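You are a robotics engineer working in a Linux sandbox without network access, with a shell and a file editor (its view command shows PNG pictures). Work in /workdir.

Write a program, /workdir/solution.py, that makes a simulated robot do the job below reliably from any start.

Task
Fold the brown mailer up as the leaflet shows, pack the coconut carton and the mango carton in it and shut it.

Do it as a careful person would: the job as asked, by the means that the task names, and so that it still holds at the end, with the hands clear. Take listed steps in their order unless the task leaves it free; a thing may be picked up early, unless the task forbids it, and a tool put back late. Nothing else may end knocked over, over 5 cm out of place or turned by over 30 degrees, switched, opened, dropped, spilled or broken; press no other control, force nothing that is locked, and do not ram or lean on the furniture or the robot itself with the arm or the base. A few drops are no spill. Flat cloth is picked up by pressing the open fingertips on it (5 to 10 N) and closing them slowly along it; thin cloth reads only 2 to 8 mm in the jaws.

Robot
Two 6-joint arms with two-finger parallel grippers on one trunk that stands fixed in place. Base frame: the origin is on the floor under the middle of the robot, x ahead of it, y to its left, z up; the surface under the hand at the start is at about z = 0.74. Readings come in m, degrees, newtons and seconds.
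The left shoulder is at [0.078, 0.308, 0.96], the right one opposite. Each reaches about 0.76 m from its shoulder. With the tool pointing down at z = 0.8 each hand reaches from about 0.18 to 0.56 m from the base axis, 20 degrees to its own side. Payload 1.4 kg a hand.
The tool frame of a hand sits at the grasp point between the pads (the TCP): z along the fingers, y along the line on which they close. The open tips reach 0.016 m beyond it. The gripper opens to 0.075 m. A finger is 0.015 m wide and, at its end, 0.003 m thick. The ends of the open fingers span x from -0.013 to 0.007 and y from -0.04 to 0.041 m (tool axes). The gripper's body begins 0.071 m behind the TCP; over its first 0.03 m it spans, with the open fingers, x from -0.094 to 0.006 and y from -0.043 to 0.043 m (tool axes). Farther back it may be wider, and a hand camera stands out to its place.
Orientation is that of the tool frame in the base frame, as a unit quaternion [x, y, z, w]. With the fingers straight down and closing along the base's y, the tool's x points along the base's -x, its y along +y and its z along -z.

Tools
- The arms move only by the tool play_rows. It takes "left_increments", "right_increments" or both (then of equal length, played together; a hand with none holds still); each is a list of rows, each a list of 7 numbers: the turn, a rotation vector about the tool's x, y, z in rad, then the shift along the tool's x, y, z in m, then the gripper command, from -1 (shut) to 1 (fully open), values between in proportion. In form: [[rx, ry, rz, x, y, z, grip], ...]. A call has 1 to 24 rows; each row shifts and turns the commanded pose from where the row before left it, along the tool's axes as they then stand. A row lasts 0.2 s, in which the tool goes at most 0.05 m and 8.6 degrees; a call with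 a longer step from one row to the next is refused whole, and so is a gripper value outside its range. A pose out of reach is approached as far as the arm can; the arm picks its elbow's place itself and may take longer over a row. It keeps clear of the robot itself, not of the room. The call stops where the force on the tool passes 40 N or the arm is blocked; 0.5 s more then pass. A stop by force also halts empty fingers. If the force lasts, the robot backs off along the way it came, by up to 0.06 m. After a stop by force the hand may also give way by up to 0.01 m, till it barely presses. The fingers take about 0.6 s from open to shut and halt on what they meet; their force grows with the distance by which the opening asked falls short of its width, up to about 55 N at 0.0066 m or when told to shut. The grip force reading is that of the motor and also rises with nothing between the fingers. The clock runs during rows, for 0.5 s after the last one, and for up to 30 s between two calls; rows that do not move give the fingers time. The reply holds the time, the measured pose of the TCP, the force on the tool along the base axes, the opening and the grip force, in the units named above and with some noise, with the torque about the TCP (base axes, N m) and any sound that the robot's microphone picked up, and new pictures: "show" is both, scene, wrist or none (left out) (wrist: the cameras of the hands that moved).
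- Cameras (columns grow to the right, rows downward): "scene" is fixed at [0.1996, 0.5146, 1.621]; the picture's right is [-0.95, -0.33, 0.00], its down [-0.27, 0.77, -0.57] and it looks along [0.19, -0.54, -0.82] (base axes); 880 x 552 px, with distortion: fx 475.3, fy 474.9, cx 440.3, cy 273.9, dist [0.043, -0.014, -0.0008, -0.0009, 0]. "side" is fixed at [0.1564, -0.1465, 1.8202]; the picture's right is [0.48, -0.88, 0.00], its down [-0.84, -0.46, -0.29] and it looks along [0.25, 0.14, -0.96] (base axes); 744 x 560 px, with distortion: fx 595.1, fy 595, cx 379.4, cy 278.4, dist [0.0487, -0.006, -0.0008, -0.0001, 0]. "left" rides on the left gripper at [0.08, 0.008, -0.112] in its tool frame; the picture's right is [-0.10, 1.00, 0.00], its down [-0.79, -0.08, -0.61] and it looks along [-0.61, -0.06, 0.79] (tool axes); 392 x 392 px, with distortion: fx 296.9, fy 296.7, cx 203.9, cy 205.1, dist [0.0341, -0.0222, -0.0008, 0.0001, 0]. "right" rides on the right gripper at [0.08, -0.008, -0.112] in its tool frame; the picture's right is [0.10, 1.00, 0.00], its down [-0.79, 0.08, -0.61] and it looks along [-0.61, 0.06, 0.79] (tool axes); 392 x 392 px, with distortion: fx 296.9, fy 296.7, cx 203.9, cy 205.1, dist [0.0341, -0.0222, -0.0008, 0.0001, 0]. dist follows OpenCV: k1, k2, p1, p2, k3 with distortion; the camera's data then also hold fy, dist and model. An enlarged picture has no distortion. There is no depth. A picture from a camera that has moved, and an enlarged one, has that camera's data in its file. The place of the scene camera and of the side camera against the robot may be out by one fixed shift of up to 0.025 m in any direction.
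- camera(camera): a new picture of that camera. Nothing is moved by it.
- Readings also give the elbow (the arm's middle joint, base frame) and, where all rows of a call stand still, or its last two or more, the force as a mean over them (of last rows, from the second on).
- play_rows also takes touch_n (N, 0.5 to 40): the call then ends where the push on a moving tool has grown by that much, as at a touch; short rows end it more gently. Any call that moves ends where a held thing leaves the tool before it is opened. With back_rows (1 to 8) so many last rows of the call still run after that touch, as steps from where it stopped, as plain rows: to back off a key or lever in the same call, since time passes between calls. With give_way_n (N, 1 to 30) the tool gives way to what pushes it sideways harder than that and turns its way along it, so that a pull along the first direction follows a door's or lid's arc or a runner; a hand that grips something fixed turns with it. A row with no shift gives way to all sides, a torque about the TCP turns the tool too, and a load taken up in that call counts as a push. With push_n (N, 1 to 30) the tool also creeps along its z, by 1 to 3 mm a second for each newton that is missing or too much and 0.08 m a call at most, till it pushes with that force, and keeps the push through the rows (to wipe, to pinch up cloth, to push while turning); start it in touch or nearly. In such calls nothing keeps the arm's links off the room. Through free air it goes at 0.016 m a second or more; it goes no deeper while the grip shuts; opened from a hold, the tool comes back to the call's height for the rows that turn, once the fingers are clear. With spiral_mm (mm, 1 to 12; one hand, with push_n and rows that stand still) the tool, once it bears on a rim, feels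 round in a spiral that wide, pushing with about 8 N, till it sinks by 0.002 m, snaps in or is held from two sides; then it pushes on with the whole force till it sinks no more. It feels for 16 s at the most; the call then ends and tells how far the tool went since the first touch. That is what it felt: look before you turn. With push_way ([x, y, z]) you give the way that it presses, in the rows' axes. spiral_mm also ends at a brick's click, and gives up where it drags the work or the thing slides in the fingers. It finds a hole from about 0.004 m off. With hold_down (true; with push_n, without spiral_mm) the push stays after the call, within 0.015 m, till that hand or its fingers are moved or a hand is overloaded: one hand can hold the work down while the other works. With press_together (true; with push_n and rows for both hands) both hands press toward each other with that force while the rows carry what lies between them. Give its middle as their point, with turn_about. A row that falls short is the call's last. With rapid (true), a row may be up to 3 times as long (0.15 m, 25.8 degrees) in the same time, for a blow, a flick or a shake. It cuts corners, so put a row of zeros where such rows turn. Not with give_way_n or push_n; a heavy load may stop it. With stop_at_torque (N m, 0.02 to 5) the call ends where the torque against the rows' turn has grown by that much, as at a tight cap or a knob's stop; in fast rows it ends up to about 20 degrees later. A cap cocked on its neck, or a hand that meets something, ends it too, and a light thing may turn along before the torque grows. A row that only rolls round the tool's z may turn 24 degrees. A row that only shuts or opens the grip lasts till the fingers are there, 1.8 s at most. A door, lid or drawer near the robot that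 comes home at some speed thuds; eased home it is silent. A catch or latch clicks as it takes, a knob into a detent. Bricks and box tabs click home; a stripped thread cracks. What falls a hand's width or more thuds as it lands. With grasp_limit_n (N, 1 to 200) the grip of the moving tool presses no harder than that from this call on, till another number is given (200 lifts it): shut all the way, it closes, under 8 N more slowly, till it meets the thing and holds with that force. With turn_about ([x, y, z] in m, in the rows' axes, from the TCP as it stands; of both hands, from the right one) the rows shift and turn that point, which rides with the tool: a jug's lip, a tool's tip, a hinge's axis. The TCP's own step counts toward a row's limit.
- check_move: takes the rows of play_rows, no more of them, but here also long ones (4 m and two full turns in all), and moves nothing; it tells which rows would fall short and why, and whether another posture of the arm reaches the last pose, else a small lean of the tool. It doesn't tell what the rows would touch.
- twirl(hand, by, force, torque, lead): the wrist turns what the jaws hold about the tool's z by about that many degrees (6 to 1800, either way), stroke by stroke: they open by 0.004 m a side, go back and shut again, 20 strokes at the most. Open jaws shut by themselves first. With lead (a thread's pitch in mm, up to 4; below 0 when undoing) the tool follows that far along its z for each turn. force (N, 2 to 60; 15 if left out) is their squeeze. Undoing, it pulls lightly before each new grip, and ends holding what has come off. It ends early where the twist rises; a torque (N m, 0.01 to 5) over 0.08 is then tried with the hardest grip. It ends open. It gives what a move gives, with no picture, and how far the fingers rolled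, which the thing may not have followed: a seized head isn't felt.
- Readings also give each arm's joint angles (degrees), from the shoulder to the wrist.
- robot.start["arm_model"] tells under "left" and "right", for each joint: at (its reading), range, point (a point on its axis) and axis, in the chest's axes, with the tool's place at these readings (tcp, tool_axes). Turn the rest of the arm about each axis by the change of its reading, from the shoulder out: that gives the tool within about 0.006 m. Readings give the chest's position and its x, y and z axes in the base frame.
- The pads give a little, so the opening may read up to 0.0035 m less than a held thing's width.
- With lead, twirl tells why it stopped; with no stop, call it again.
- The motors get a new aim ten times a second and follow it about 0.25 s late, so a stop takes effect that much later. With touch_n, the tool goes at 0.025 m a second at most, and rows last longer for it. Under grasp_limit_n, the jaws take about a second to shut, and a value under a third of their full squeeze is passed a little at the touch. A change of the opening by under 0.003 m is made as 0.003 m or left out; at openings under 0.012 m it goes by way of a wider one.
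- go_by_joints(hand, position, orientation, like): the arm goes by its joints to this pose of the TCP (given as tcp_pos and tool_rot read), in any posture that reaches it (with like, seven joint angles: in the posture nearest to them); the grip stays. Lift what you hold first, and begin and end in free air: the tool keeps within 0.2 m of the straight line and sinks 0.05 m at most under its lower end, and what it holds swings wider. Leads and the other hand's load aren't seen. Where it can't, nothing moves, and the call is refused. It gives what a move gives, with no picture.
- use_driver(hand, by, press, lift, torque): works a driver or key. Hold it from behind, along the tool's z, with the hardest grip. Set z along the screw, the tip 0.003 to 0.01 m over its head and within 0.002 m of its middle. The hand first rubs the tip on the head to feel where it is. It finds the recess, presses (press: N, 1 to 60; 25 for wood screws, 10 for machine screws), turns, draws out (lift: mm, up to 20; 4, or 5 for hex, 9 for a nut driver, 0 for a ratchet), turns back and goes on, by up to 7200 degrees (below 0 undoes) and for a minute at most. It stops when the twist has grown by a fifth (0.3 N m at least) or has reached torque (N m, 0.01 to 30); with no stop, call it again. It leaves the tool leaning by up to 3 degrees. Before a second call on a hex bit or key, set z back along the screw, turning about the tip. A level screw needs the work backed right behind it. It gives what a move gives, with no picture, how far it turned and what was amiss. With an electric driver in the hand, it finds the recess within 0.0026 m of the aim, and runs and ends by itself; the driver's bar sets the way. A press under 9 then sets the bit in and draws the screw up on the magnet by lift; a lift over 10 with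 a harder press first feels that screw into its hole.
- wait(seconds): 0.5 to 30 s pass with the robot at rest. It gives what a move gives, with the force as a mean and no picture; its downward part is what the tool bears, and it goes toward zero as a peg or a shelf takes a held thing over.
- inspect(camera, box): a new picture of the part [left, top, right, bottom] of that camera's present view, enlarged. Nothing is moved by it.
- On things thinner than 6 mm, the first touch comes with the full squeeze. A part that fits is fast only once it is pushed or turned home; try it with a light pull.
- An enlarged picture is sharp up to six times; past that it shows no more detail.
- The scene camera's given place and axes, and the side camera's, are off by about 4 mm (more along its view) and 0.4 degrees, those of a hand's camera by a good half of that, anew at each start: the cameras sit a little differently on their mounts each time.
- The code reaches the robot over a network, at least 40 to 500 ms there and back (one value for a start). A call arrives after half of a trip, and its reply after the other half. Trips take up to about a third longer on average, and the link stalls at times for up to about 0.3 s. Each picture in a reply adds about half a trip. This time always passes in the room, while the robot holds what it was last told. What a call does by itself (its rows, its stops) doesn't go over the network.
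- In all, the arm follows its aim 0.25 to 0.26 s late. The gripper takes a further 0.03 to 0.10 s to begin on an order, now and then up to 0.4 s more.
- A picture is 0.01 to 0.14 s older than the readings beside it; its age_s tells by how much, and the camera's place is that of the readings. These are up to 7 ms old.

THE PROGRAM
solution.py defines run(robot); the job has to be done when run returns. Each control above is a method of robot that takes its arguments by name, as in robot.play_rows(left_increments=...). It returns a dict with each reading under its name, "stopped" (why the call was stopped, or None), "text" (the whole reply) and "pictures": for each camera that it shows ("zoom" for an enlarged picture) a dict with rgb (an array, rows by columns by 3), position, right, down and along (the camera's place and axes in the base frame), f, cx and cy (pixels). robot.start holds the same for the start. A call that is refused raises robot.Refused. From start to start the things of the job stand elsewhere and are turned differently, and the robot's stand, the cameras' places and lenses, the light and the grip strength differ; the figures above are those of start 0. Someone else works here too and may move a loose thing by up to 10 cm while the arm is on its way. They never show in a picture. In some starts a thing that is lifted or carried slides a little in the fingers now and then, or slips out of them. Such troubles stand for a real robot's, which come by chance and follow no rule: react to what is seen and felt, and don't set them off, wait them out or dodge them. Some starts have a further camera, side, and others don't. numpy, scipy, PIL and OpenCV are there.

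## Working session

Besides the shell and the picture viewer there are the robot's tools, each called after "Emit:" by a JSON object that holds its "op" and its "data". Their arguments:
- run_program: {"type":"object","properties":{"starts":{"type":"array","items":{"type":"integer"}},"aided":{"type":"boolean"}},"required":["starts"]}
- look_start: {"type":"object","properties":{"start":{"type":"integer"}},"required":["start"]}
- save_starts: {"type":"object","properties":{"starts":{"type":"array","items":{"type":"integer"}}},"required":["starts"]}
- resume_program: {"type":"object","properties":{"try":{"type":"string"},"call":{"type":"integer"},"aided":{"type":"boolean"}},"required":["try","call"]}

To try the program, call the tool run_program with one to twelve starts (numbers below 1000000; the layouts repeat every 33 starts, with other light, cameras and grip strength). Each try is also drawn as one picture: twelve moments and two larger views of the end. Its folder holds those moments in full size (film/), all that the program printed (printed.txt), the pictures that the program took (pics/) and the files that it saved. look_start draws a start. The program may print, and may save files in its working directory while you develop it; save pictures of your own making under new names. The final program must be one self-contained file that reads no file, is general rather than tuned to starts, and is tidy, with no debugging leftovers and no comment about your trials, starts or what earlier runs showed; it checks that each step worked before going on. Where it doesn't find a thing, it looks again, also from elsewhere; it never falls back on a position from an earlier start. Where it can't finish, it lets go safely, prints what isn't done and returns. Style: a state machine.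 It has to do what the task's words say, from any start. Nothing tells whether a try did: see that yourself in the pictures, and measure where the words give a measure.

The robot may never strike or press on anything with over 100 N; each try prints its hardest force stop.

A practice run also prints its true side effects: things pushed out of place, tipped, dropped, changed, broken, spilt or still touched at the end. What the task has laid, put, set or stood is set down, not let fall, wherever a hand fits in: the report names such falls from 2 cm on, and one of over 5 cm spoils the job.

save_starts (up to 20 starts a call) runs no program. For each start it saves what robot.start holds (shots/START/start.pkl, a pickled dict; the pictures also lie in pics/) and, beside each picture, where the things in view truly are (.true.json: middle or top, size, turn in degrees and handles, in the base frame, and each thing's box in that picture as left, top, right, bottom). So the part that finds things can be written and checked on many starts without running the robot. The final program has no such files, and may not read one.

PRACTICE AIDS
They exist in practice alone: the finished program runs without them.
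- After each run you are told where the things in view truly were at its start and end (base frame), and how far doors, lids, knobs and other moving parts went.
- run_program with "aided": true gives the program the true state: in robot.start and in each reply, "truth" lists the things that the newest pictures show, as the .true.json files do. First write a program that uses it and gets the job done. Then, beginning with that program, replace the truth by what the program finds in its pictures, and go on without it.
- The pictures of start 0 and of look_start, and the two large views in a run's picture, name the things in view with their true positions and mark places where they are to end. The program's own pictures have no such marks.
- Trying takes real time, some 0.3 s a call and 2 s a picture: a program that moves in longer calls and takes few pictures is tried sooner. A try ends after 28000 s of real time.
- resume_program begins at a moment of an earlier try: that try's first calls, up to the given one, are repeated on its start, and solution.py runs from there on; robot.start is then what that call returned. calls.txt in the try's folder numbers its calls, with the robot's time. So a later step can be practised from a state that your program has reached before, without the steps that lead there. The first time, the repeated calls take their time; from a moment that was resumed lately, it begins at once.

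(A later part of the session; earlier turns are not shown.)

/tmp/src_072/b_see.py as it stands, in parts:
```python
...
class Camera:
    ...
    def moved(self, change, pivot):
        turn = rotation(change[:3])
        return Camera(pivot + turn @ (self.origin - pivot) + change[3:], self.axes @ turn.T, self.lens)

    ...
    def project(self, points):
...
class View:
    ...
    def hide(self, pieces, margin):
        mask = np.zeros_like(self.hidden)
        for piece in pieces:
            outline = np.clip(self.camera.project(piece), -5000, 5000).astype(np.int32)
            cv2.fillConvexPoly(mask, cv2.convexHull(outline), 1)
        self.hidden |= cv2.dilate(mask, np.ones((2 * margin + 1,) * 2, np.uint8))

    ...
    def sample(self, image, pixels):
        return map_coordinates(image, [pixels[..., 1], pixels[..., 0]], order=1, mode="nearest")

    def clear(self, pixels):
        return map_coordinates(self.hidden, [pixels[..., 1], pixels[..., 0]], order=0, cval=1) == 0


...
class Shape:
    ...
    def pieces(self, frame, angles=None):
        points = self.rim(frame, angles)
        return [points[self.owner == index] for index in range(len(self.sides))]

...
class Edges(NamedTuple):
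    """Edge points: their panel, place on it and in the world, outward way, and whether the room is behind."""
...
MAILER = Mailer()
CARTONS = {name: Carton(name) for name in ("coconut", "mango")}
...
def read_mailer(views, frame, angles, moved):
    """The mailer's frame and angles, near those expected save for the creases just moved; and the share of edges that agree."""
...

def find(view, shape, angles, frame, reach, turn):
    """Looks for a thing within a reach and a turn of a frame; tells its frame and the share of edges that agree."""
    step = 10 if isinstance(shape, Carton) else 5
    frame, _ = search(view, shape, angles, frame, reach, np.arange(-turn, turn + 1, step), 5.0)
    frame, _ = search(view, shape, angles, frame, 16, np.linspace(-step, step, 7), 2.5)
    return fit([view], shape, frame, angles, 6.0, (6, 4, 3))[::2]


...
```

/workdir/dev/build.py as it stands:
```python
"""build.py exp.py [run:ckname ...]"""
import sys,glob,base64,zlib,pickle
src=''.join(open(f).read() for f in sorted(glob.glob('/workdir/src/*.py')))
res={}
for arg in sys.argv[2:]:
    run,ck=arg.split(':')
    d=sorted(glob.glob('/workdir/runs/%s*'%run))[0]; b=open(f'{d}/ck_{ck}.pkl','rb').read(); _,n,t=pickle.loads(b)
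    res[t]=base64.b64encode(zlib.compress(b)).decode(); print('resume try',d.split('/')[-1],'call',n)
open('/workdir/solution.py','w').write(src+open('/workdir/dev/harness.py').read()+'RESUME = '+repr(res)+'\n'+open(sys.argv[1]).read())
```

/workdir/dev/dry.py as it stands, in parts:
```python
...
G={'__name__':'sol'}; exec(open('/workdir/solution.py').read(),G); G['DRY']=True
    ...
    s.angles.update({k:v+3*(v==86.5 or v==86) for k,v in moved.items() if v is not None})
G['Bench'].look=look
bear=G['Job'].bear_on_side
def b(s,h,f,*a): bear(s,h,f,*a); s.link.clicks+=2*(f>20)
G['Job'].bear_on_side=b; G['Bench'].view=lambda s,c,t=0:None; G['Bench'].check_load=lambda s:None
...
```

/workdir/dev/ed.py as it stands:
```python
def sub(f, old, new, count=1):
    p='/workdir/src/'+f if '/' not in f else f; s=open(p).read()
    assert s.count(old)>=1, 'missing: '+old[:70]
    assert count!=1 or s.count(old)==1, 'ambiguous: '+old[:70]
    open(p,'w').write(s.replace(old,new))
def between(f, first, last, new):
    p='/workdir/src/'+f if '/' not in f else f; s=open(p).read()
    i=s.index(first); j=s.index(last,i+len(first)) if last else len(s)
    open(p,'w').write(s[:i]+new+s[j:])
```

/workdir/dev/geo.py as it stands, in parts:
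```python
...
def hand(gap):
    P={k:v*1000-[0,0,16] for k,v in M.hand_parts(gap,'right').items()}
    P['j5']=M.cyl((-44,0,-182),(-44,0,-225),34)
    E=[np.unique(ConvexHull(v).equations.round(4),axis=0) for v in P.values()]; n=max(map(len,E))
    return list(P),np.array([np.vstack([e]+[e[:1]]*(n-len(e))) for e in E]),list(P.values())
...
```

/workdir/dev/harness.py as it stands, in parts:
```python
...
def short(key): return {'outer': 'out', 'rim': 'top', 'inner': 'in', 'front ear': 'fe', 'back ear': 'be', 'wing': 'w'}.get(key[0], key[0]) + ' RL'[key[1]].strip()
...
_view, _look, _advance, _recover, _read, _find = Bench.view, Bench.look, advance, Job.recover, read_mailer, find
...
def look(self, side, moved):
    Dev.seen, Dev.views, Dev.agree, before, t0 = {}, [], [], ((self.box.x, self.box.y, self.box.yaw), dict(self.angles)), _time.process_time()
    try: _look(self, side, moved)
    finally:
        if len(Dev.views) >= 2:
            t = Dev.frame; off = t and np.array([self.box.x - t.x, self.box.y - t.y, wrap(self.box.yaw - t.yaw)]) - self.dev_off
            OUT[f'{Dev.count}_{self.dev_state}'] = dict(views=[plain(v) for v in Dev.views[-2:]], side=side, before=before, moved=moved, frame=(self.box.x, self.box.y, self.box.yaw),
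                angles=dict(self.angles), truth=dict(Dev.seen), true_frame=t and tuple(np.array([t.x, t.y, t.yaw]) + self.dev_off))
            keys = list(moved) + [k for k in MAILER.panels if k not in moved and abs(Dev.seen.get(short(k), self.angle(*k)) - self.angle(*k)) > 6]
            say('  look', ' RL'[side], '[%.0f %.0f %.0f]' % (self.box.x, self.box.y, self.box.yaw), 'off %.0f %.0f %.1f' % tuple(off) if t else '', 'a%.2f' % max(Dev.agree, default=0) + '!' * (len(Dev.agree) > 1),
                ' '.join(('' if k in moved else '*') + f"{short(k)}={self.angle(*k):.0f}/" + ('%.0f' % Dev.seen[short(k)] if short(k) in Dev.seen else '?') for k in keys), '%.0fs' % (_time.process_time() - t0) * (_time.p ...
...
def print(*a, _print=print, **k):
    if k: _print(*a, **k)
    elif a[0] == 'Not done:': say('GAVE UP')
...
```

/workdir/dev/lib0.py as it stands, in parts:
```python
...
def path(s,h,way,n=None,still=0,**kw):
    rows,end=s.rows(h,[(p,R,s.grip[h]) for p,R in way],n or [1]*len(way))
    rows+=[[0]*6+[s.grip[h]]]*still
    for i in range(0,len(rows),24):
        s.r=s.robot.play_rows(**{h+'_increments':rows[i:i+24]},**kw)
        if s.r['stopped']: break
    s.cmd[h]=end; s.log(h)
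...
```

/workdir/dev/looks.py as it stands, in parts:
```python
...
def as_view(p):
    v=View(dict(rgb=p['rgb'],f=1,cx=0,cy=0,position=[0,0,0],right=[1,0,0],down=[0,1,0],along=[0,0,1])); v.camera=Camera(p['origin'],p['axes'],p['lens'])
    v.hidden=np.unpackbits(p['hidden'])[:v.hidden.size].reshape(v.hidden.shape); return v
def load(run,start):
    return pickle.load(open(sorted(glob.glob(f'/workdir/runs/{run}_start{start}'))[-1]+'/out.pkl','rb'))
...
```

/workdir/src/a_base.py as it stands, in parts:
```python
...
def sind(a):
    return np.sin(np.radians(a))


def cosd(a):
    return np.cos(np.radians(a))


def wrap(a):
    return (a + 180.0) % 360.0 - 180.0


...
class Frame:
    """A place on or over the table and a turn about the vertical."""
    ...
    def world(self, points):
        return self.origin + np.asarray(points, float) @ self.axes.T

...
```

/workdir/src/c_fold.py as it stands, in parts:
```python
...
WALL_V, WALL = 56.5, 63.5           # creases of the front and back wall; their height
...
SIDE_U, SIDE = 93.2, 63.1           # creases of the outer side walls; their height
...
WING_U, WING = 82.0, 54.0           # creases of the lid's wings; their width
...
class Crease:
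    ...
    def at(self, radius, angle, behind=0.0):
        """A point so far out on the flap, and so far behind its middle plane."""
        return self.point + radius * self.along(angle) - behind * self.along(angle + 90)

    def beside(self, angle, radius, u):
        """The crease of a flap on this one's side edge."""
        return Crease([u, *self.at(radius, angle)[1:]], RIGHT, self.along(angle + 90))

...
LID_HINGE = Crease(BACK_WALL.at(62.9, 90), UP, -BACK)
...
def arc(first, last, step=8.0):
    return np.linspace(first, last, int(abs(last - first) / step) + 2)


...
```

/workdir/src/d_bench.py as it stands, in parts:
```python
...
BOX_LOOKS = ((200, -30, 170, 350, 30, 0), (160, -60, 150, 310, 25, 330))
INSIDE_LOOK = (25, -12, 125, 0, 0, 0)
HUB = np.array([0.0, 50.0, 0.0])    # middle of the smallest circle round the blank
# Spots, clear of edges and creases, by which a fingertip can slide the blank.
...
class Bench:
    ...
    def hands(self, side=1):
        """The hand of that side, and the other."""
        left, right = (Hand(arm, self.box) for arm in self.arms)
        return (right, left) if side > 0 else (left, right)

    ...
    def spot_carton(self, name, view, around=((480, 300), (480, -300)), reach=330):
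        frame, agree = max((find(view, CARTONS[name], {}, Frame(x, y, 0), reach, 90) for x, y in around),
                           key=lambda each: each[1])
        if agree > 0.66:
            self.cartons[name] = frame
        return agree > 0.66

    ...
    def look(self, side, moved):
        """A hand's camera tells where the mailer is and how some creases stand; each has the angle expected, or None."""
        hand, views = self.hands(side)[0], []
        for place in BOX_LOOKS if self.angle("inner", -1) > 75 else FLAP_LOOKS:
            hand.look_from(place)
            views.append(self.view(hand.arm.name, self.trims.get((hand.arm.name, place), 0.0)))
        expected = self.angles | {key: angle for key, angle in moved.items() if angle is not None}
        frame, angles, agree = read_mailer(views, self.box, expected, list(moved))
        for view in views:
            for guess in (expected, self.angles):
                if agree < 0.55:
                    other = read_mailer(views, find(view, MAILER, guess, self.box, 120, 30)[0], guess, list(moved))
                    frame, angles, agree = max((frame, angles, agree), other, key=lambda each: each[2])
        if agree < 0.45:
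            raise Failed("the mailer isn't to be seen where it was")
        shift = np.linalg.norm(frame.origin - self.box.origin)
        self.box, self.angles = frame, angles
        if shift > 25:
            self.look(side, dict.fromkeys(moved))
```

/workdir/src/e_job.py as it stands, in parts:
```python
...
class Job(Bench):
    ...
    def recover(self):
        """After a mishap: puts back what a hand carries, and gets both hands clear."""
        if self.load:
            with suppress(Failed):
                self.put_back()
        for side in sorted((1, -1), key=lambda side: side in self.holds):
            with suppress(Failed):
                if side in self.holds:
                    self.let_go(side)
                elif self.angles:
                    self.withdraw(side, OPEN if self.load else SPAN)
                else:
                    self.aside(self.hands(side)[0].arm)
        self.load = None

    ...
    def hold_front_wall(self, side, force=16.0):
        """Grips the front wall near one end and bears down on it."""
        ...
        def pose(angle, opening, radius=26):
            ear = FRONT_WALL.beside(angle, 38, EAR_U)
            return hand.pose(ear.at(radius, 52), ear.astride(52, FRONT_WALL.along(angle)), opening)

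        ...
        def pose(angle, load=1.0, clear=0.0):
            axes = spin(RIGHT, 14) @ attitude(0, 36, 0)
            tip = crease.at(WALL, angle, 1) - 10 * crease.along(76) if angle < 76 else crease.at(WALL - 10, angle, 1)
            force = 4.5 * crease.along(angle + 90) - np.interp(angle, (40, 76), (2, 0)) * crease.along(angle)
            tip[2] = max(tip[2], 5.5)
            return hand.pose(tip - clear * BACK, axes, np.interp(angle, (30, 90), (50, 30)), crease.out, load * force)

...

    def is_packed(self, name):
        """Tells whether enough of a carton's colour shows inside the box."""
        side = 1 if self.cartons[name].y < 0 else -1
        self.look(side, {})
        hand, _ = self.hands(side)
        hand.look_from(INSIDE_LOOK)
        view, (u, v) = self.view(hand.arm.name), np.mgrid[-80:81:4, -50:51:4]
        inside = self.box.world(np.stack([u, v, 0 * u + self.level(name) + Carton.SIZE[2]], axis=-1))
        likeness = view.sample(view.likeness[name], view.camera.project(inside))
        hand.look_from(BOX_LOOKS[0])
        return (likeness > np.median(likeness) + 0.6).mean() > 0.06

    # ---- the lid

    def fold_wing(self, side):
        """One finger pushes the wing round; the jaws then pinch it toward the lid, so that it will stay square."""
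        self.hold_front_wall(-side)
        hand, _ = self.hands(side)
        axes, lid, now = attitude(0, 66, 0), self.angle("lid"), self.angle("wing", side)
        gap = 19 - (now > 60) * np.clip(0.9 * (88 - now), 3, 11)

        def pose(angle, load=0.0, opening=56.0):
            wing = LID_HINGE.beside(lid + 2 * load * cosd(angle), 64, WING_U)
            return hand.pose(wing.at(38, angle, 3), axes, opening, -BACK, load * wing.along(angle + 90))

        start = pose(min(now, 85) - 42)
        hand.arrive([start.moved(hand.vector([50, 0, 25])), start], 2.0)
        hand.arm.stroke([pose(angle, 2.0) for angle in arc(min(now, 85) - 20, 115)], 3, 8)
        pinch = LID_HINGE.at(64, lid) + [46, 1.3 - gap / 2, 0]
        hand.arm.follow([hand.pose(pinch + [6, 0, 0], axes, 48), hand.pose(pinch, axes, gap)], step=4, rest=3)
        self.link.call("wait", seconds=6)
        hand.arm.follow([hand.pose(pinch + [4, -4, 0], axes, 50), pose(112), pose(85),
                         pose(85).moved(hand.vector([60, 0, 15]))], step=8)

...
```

```bash
cd /workdir && python - <<'E'
import sys; sys.path.insert(0,'dev')
from ed import *
sub('b_see.py','''def find(view, shape, angles, frame, reach, turn):''','''def mailer_places(views, frame, angles):
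    """The likeliest frames of a folded mailer that has been pushed away from this one."""
    shifts, found = np.mgrid[-105:106:5, -105:106:5, :1].reshape(3, -1).T, []
    for turn in np.arange(-24, 25, 4):
        score = 0.0
        for view in views:
            edges = Edges(*(each[::4] for each in MAILER.edges(frame.moved(0, 0, turn), angles, view.camera.origin)))
            inner, outer = (view.camera.project(edges.points + by * edges.outward + shifts[:, None]) for by in (-3.5, 3.5))
            hue, light = (view.sample(image, inner) - view.sample(image, outer) for image in (view.cardness, view.light))
            steps = np.maximum(hue * edges.free / MAILER.contrast, np.abs(light) * MAILER.shading)
            score += ((np.minimum(steps, 0.8) - 0.3) * view.clear(inner) * view.clear(outer)).sum(axis=1)
        found.append((score.max(), frame.moved(*shifts[score.argmax(), :2], turn)))
    return [frame for _, frame in sorted(found, key=lambda each: -each[0])[:3]]


def find(view, shape, angles, frame, reach, turn):''')
E
cat > /tmp/t3.py <<'E'
import sys,time; sys.path.insert(0,'/workdir/dev')
from looks import *
rng=np.random.default_rng(int(sys.argv[1])); res=[]
for run,st in eval(sys.argv[2]):
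    o=load(run,st); ks=[k for k,c in o.items() if 'moved' in c and c['true_frame']]
    for k in ks[int(sys.argv[1])::4]:
        c=o[k]; V=[as_view(p) for p in c['views']]; T=Frame(*c['true_frame']); A=c['angles']
        r=rng.uniform(20,80); a=rng.uniform(0,360); B=T.moved(r*cosd(a),r*sind(a),rng.uniform(-15,15))
        d=lambda f:np.hypot(f.x-T.x,f.y-T.y)+abs(wrap(f.yaw-T.yaw))
        t=time.time(); new=max((read_mailer(V,f,A,[]) for f in mailer_places(V,B,A)),key=lambda e:e[2]); t=time.time()-t
        old=max((read_mailer(V,find(v,MAILER,A,B,120,30)[0],A,[]) for v in V),key=lambda e:e[2])
        res.append((d(new[0])<5,d(old[0])<5))
        if not all(res[-1]): print(run,st,k[:26],'r%.0f new %.0f a%.2f old %.0f a%.2f t%.0f'%(r,d(new[0]),new[2],d(old[0]),old[2],t),flush=True)
print(np.mean(res,axis=0),len(res))
E
export OMP_NUM_THREADS=1; (timeout 560 python /tmp/t3.py 0 "(('078',13),('072',4),('072',28))" > /tmp/o1 &  timeout 560 python /tmp/t3.py 1 "(('072',30),('072',6),('072',10),('078',13))" > /tmp/o2; wait); cat /tmp/o1 /tmp/o2
```

```text
072 28 649_fold the left wing r40 new 2 a0.71 old 37 a0.36 t2
[1.         0.95454545] 22
072 6 449_square the back wall r78 new 2 a0.70 old 34 a0.29 t3
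072 10 294_bend the right side r67 new 1 a0.87 old 165 a0.20 t2
078 13 464_bend the left side r24 new 2 a0.66 old 154 a0.16 t2
078 13 588_pack the mango carton r56 new 2 a0.56 old 83 a0.30 t2
[1.         0.76470588] 17
```

```bash
cd /workdir && python - <<'E'
import sys; sys.path.insert(0,'dev')
from ed import *
between('d_bench.py','        for view in views:\n            for guess in (expected, self.angles):','        if agree < 0.45:','''        for guess in (expected, self.angles):
            if agree < 0.52:
                others = [read_mailer(views, place, guess, list(moved)) for place in mailer_places(views, self.box, guess)]
                frame, angles, agree = max((frame, angles, agree), *others, key=lambda each: each[2])
''')
sub('d_bench.py','''        if shift > 25:
            self.look(side, dict.fromkeys(moved))
''','''        return self.look(side, dict.fromkeys(moved)) if shift > 25 else views
''')
sub('d_bench.py','INSIDE_LOOK = (25, -12, 125, 0, 0, 0)\n','')
between('e_job.py','    def is_packed(','    # ---- the lid','''    def is_packed(self, name):
        """Tells whether enough of a carton's colour, against that of the wall, shows in the box's mouth."""
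        side, shares = 1 if self.cartons[name].y < 0 else -1, []
        u, v = np.mgrid[-80:81:4, -48:49:4]
        for view in self.look(side, {}):
            mouth, wall = (view.sample(view.likeness[name], view.camera.project(self.box.world(np.stack(grid, axis=-1))))
                           for grid in ((u, v, 0 * u + WALL), (0 * u + side * SIDE_U, v, WALL / 2 + u / 3.5)))
            shares.append((mouth > np.median(wall) + 0.6).mean())
        return np.mean(shares) > 0.05

''')
sub('d_bench.py','''        frame, agree = max((find(view, CARTONS[name]''','''        if self.angles:
            view.hide(MAILER.pieces(self.box, self.angles), 2)
        frame, agree = max((find(view, CARTONS[name]''')
sub('e_job.py','''            wing = LID_HINGE.beside(lid + 2 * load * cosd(angle), 64, WING_U)
            return hand.pose(wing.at(38, angle, 3),''','''            wing = LID_HINGE.beside(lid + 1.5 * load * cosd(angle), np.interp(angle, (50, 110), (44, 60)), WING_U)
            return hand.pose(wing.at(41, angle, 3),''')
sub('e_job.py','pose(angle, 2.0) for angle in arc(min(now, 85) - 20, 115)], 3, 8)','pose(angle, 2.5) for angle in arc(min(now, 85) - 20, 115)], 4, 8)')
sub('e_job.py','pinch = LID_HINGE.at(64, lid)','pinch = LID_HINGE.at(60, lid)')
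sub('e_job.py','"""One finger pushes the wing round; the jaws then pinch it toward the lid, so that it will stay square."""','"""One finger pushes the wing round, low down, where the lid stands firm; the jaws then pinch it toward the lid."""')
sub('/workdir/dev/harness.py','    try: _look(self, side, moved)','    try: return _look(self, side, moved)')
E
cat > /tmp/t4.py <<'E'
import sys,time; sys.path.insert(0,'/workdir/dev')
from looks import *
for run,st in (('078',13),('072',4),('072',28)):
    o=load(run,st)
    for k,c in o.items():
        if 'moved' in c and any(m[0]=='wing' for m in c['moved']):
            V=[as_view(p) for p in c['views']]; w=list(c['moved'])[0]; A={**c['before'][1],w:89.}
            f,a,ag=read_mailer(V,Frame(*c['before'][0]),A,[w,('lid',0)]); T=c['truth']
            print(run,st,k[:22],'wing %.0f/%s lid %.0f/%s a%.2f'%(a[w],T.get(short(w)),a['lid',0],T.get('lid'),ag),'was %.0f'%c['angles'][w])
E
python /tmp/t4.py
```

```text
078 13 662_fold the left wing wing 87/92.4 lid -0/-1.4 a0.65 was 95
078 13 694_fold the right win wing 16/14.2 lid 11/8.1 a0.64 was 23
078 13 709_fold the right win wing 16/14.9 lid 13/9.0 a0.63 was 24
078 13 724_fold the right win wing 18/15.2 lid 13/9.6 a0.63 was 17
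078 13 737_fold the right win wing 15/15.5 lid 14/10.0 a0.64 was -1
072 4 563_fold the left wing wing 1/-1.4 lid 1/-1.4 a0.71 was -1
072 4 576_fold the left wing wing -3/-1.3 lid 4/1.4 a0.69 was -3
072 4 591_fold the left wing wing 90/91.6 lid 2/-0.4 a0.70 was 90
072 4 609_fold the right win wing 4/-0.3 lid 4/-0.3 a0.62 was 4
072 4 624_fold the right win wing 95/93.1 lid 3/-0.2 a0.62 was 95
072 28 623_fold the left wing wing 5/-1.1 lid 5/-1.1 a0.69 was 3
072 28 636_fold the left wing wing 2/-1.4 lid 6/1.3 a0.71 was 2
072 28 649_fold the left wing wing 1/-1.4 lid 7/1.1 a0.71 was 1
072 28 664_fold the left wing wing 1/-1.2 lid 7/0.9 a0.72 was 1
072 28 679_fold the left wing wing 92/92.3 lid 6/0.2 a0.70 was 92
072 28 697_fold the right win wing 7/0.3 lid 7/0.3 a0.57 was 7
072 28 709_fold the right win wing 2/-0.5 lid 7/1.5 a0.55 was 2
072 28 724_fold the right win wing 94/92.0 lid 3/-0.5 a0.57 was 94
```

```bash
cd /workdir && python - <<'E'
import sys; sys.path.insert(0,'dev')
from ed import *
sub('e_job.py','''        self.hold_front_wall(-side)
        hand, _ = self.hands(side)
        axes, lid''','''        self.hold_front_wall(-side)
        if self.attempt:
            self.look(side, {("wing", side): None, ("lid", 0): None})
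        hand, _ = self.hands(side)
        axes, lid''')
sub('/workdir/dev/dry.py',"G['Bench'].look=look","G['Bench'].look=look; G['STATES'].update({k:v._replace(check=None) for k,v in G['STATES'].items() if k.startswith('pack')})")
sub('/workdir/dev/dry.py',"s.link.clicks+=2*(f>20)","s.link.clicks+=2*(f>15)")
E
python dev/build.py /tmp/none.py; time python dev/dry.py 368 2>&1 | cut -c1-200 | tail -70
```

```text
-- lift the front wall
call 17 ['r'] {'SLAB': (8, ('cam', 'slab'))}
call 18 ['r'] {'SLAB': (8, ('cam', 'slab'))}
call 19 ['r'] {'SLAB': (8, ('cam', 'slab'))}
-- flatten its ear
-- bend the front wall
-- draw the mailer nearer
-- turn in the right front ear
call 54 ['r'] {'SLAB': (11, ('cam', 'slab'))}
-- turn up the right back ear
-- bend the right side
call 80 ['r'] {'TABLE': (1, 'f-1_1')}
call 81 ['r'] {'TABLE': (3, 'f-1_1')}
-- turn in the left front ear
-- turn up the left back ear
call 114 ['l'] {'HANDS': (10, ('f-1_4', 'j5'))}
call 123 ['l'] {'HANDS': (8, ('f-1_4', 'j5'))}
-- raise the back wall
call 142 ['l'] {'HANDS': (10, ('body', 'j5'))}
-- square the front wall
-- square the back wall
-- roll in the right side
call 183 ['r'] {'TABLE': (2, 'f+1_1')}
call 184 ['r'] {'TABLE': (-1, 'f+1_1')}
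call 185 ['r'] {'TABLE': (-4, 'f+1_1')}
call 186 ['r'] {'TABLE': (1, 'f-1_1')}
-- bend the left side
call 198 ['l'] {'TABLE': (1, 'f+1_1')}
call 199 ['l'] {'TABLE': (3, 'f+1_1')}
-- roll in the left side
call 218 ['l'] {'HANDS': (11, ('j5', 'j5'))}
call 219 ['l'] {'HANDS': (10, ('j5', 'j5'))}
call 220 ['l'] {'HANDS': (11, ('j5', 'j5'))}
call 229 ['l'] {'TABLE': (2, 'f+1_1')}
call 230 ['l'] {'TABLE': (-1, 'f+1_1')}
call 231 ['l'] {'TABLE': (-4, 'f+1_1')}
call 232 ['l'] {'TABLE': (1, 'f-1_1')}
call 236 ['r'] {'SLAB': (11, ('cam', 'slab'))}
call 240 ['l'] {'SLAB': (11, ('cam', 'slab'))}
-- pack the coconut carton
-- pack the mango carton
-- fold the left wing
-- fold the right wing
-- fold the tuck flap
-- lower the lid
-- press the lid home
-- step back

16 bend the left side #201 463s
17 roll in the left side #217 501s
18 pack the coconut carton #252 561s
  took coconut left (0, 0) gap 0.0
19 pack the mango carton #270 600s
  took mango right (12, 0) gap 0.0
20 fold the left wing #288 642s
21 fold the right wing #309 694s
22 fold the tuck flap #333 746s
23 lower the lid #346 775s
24 press the lid home #380 837s
25 step back #389 857s
DONE 875s 

calls 384 time 888
real	0m22.189s
user	0m22.316s
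sys	0m0.072s
```

```bash
cd /workdir && rm -rf /tmp/src_079 && cp -r src /tmp/src_079 && python dev/build.py /tmp/none.py
```

```text
(no output)
```

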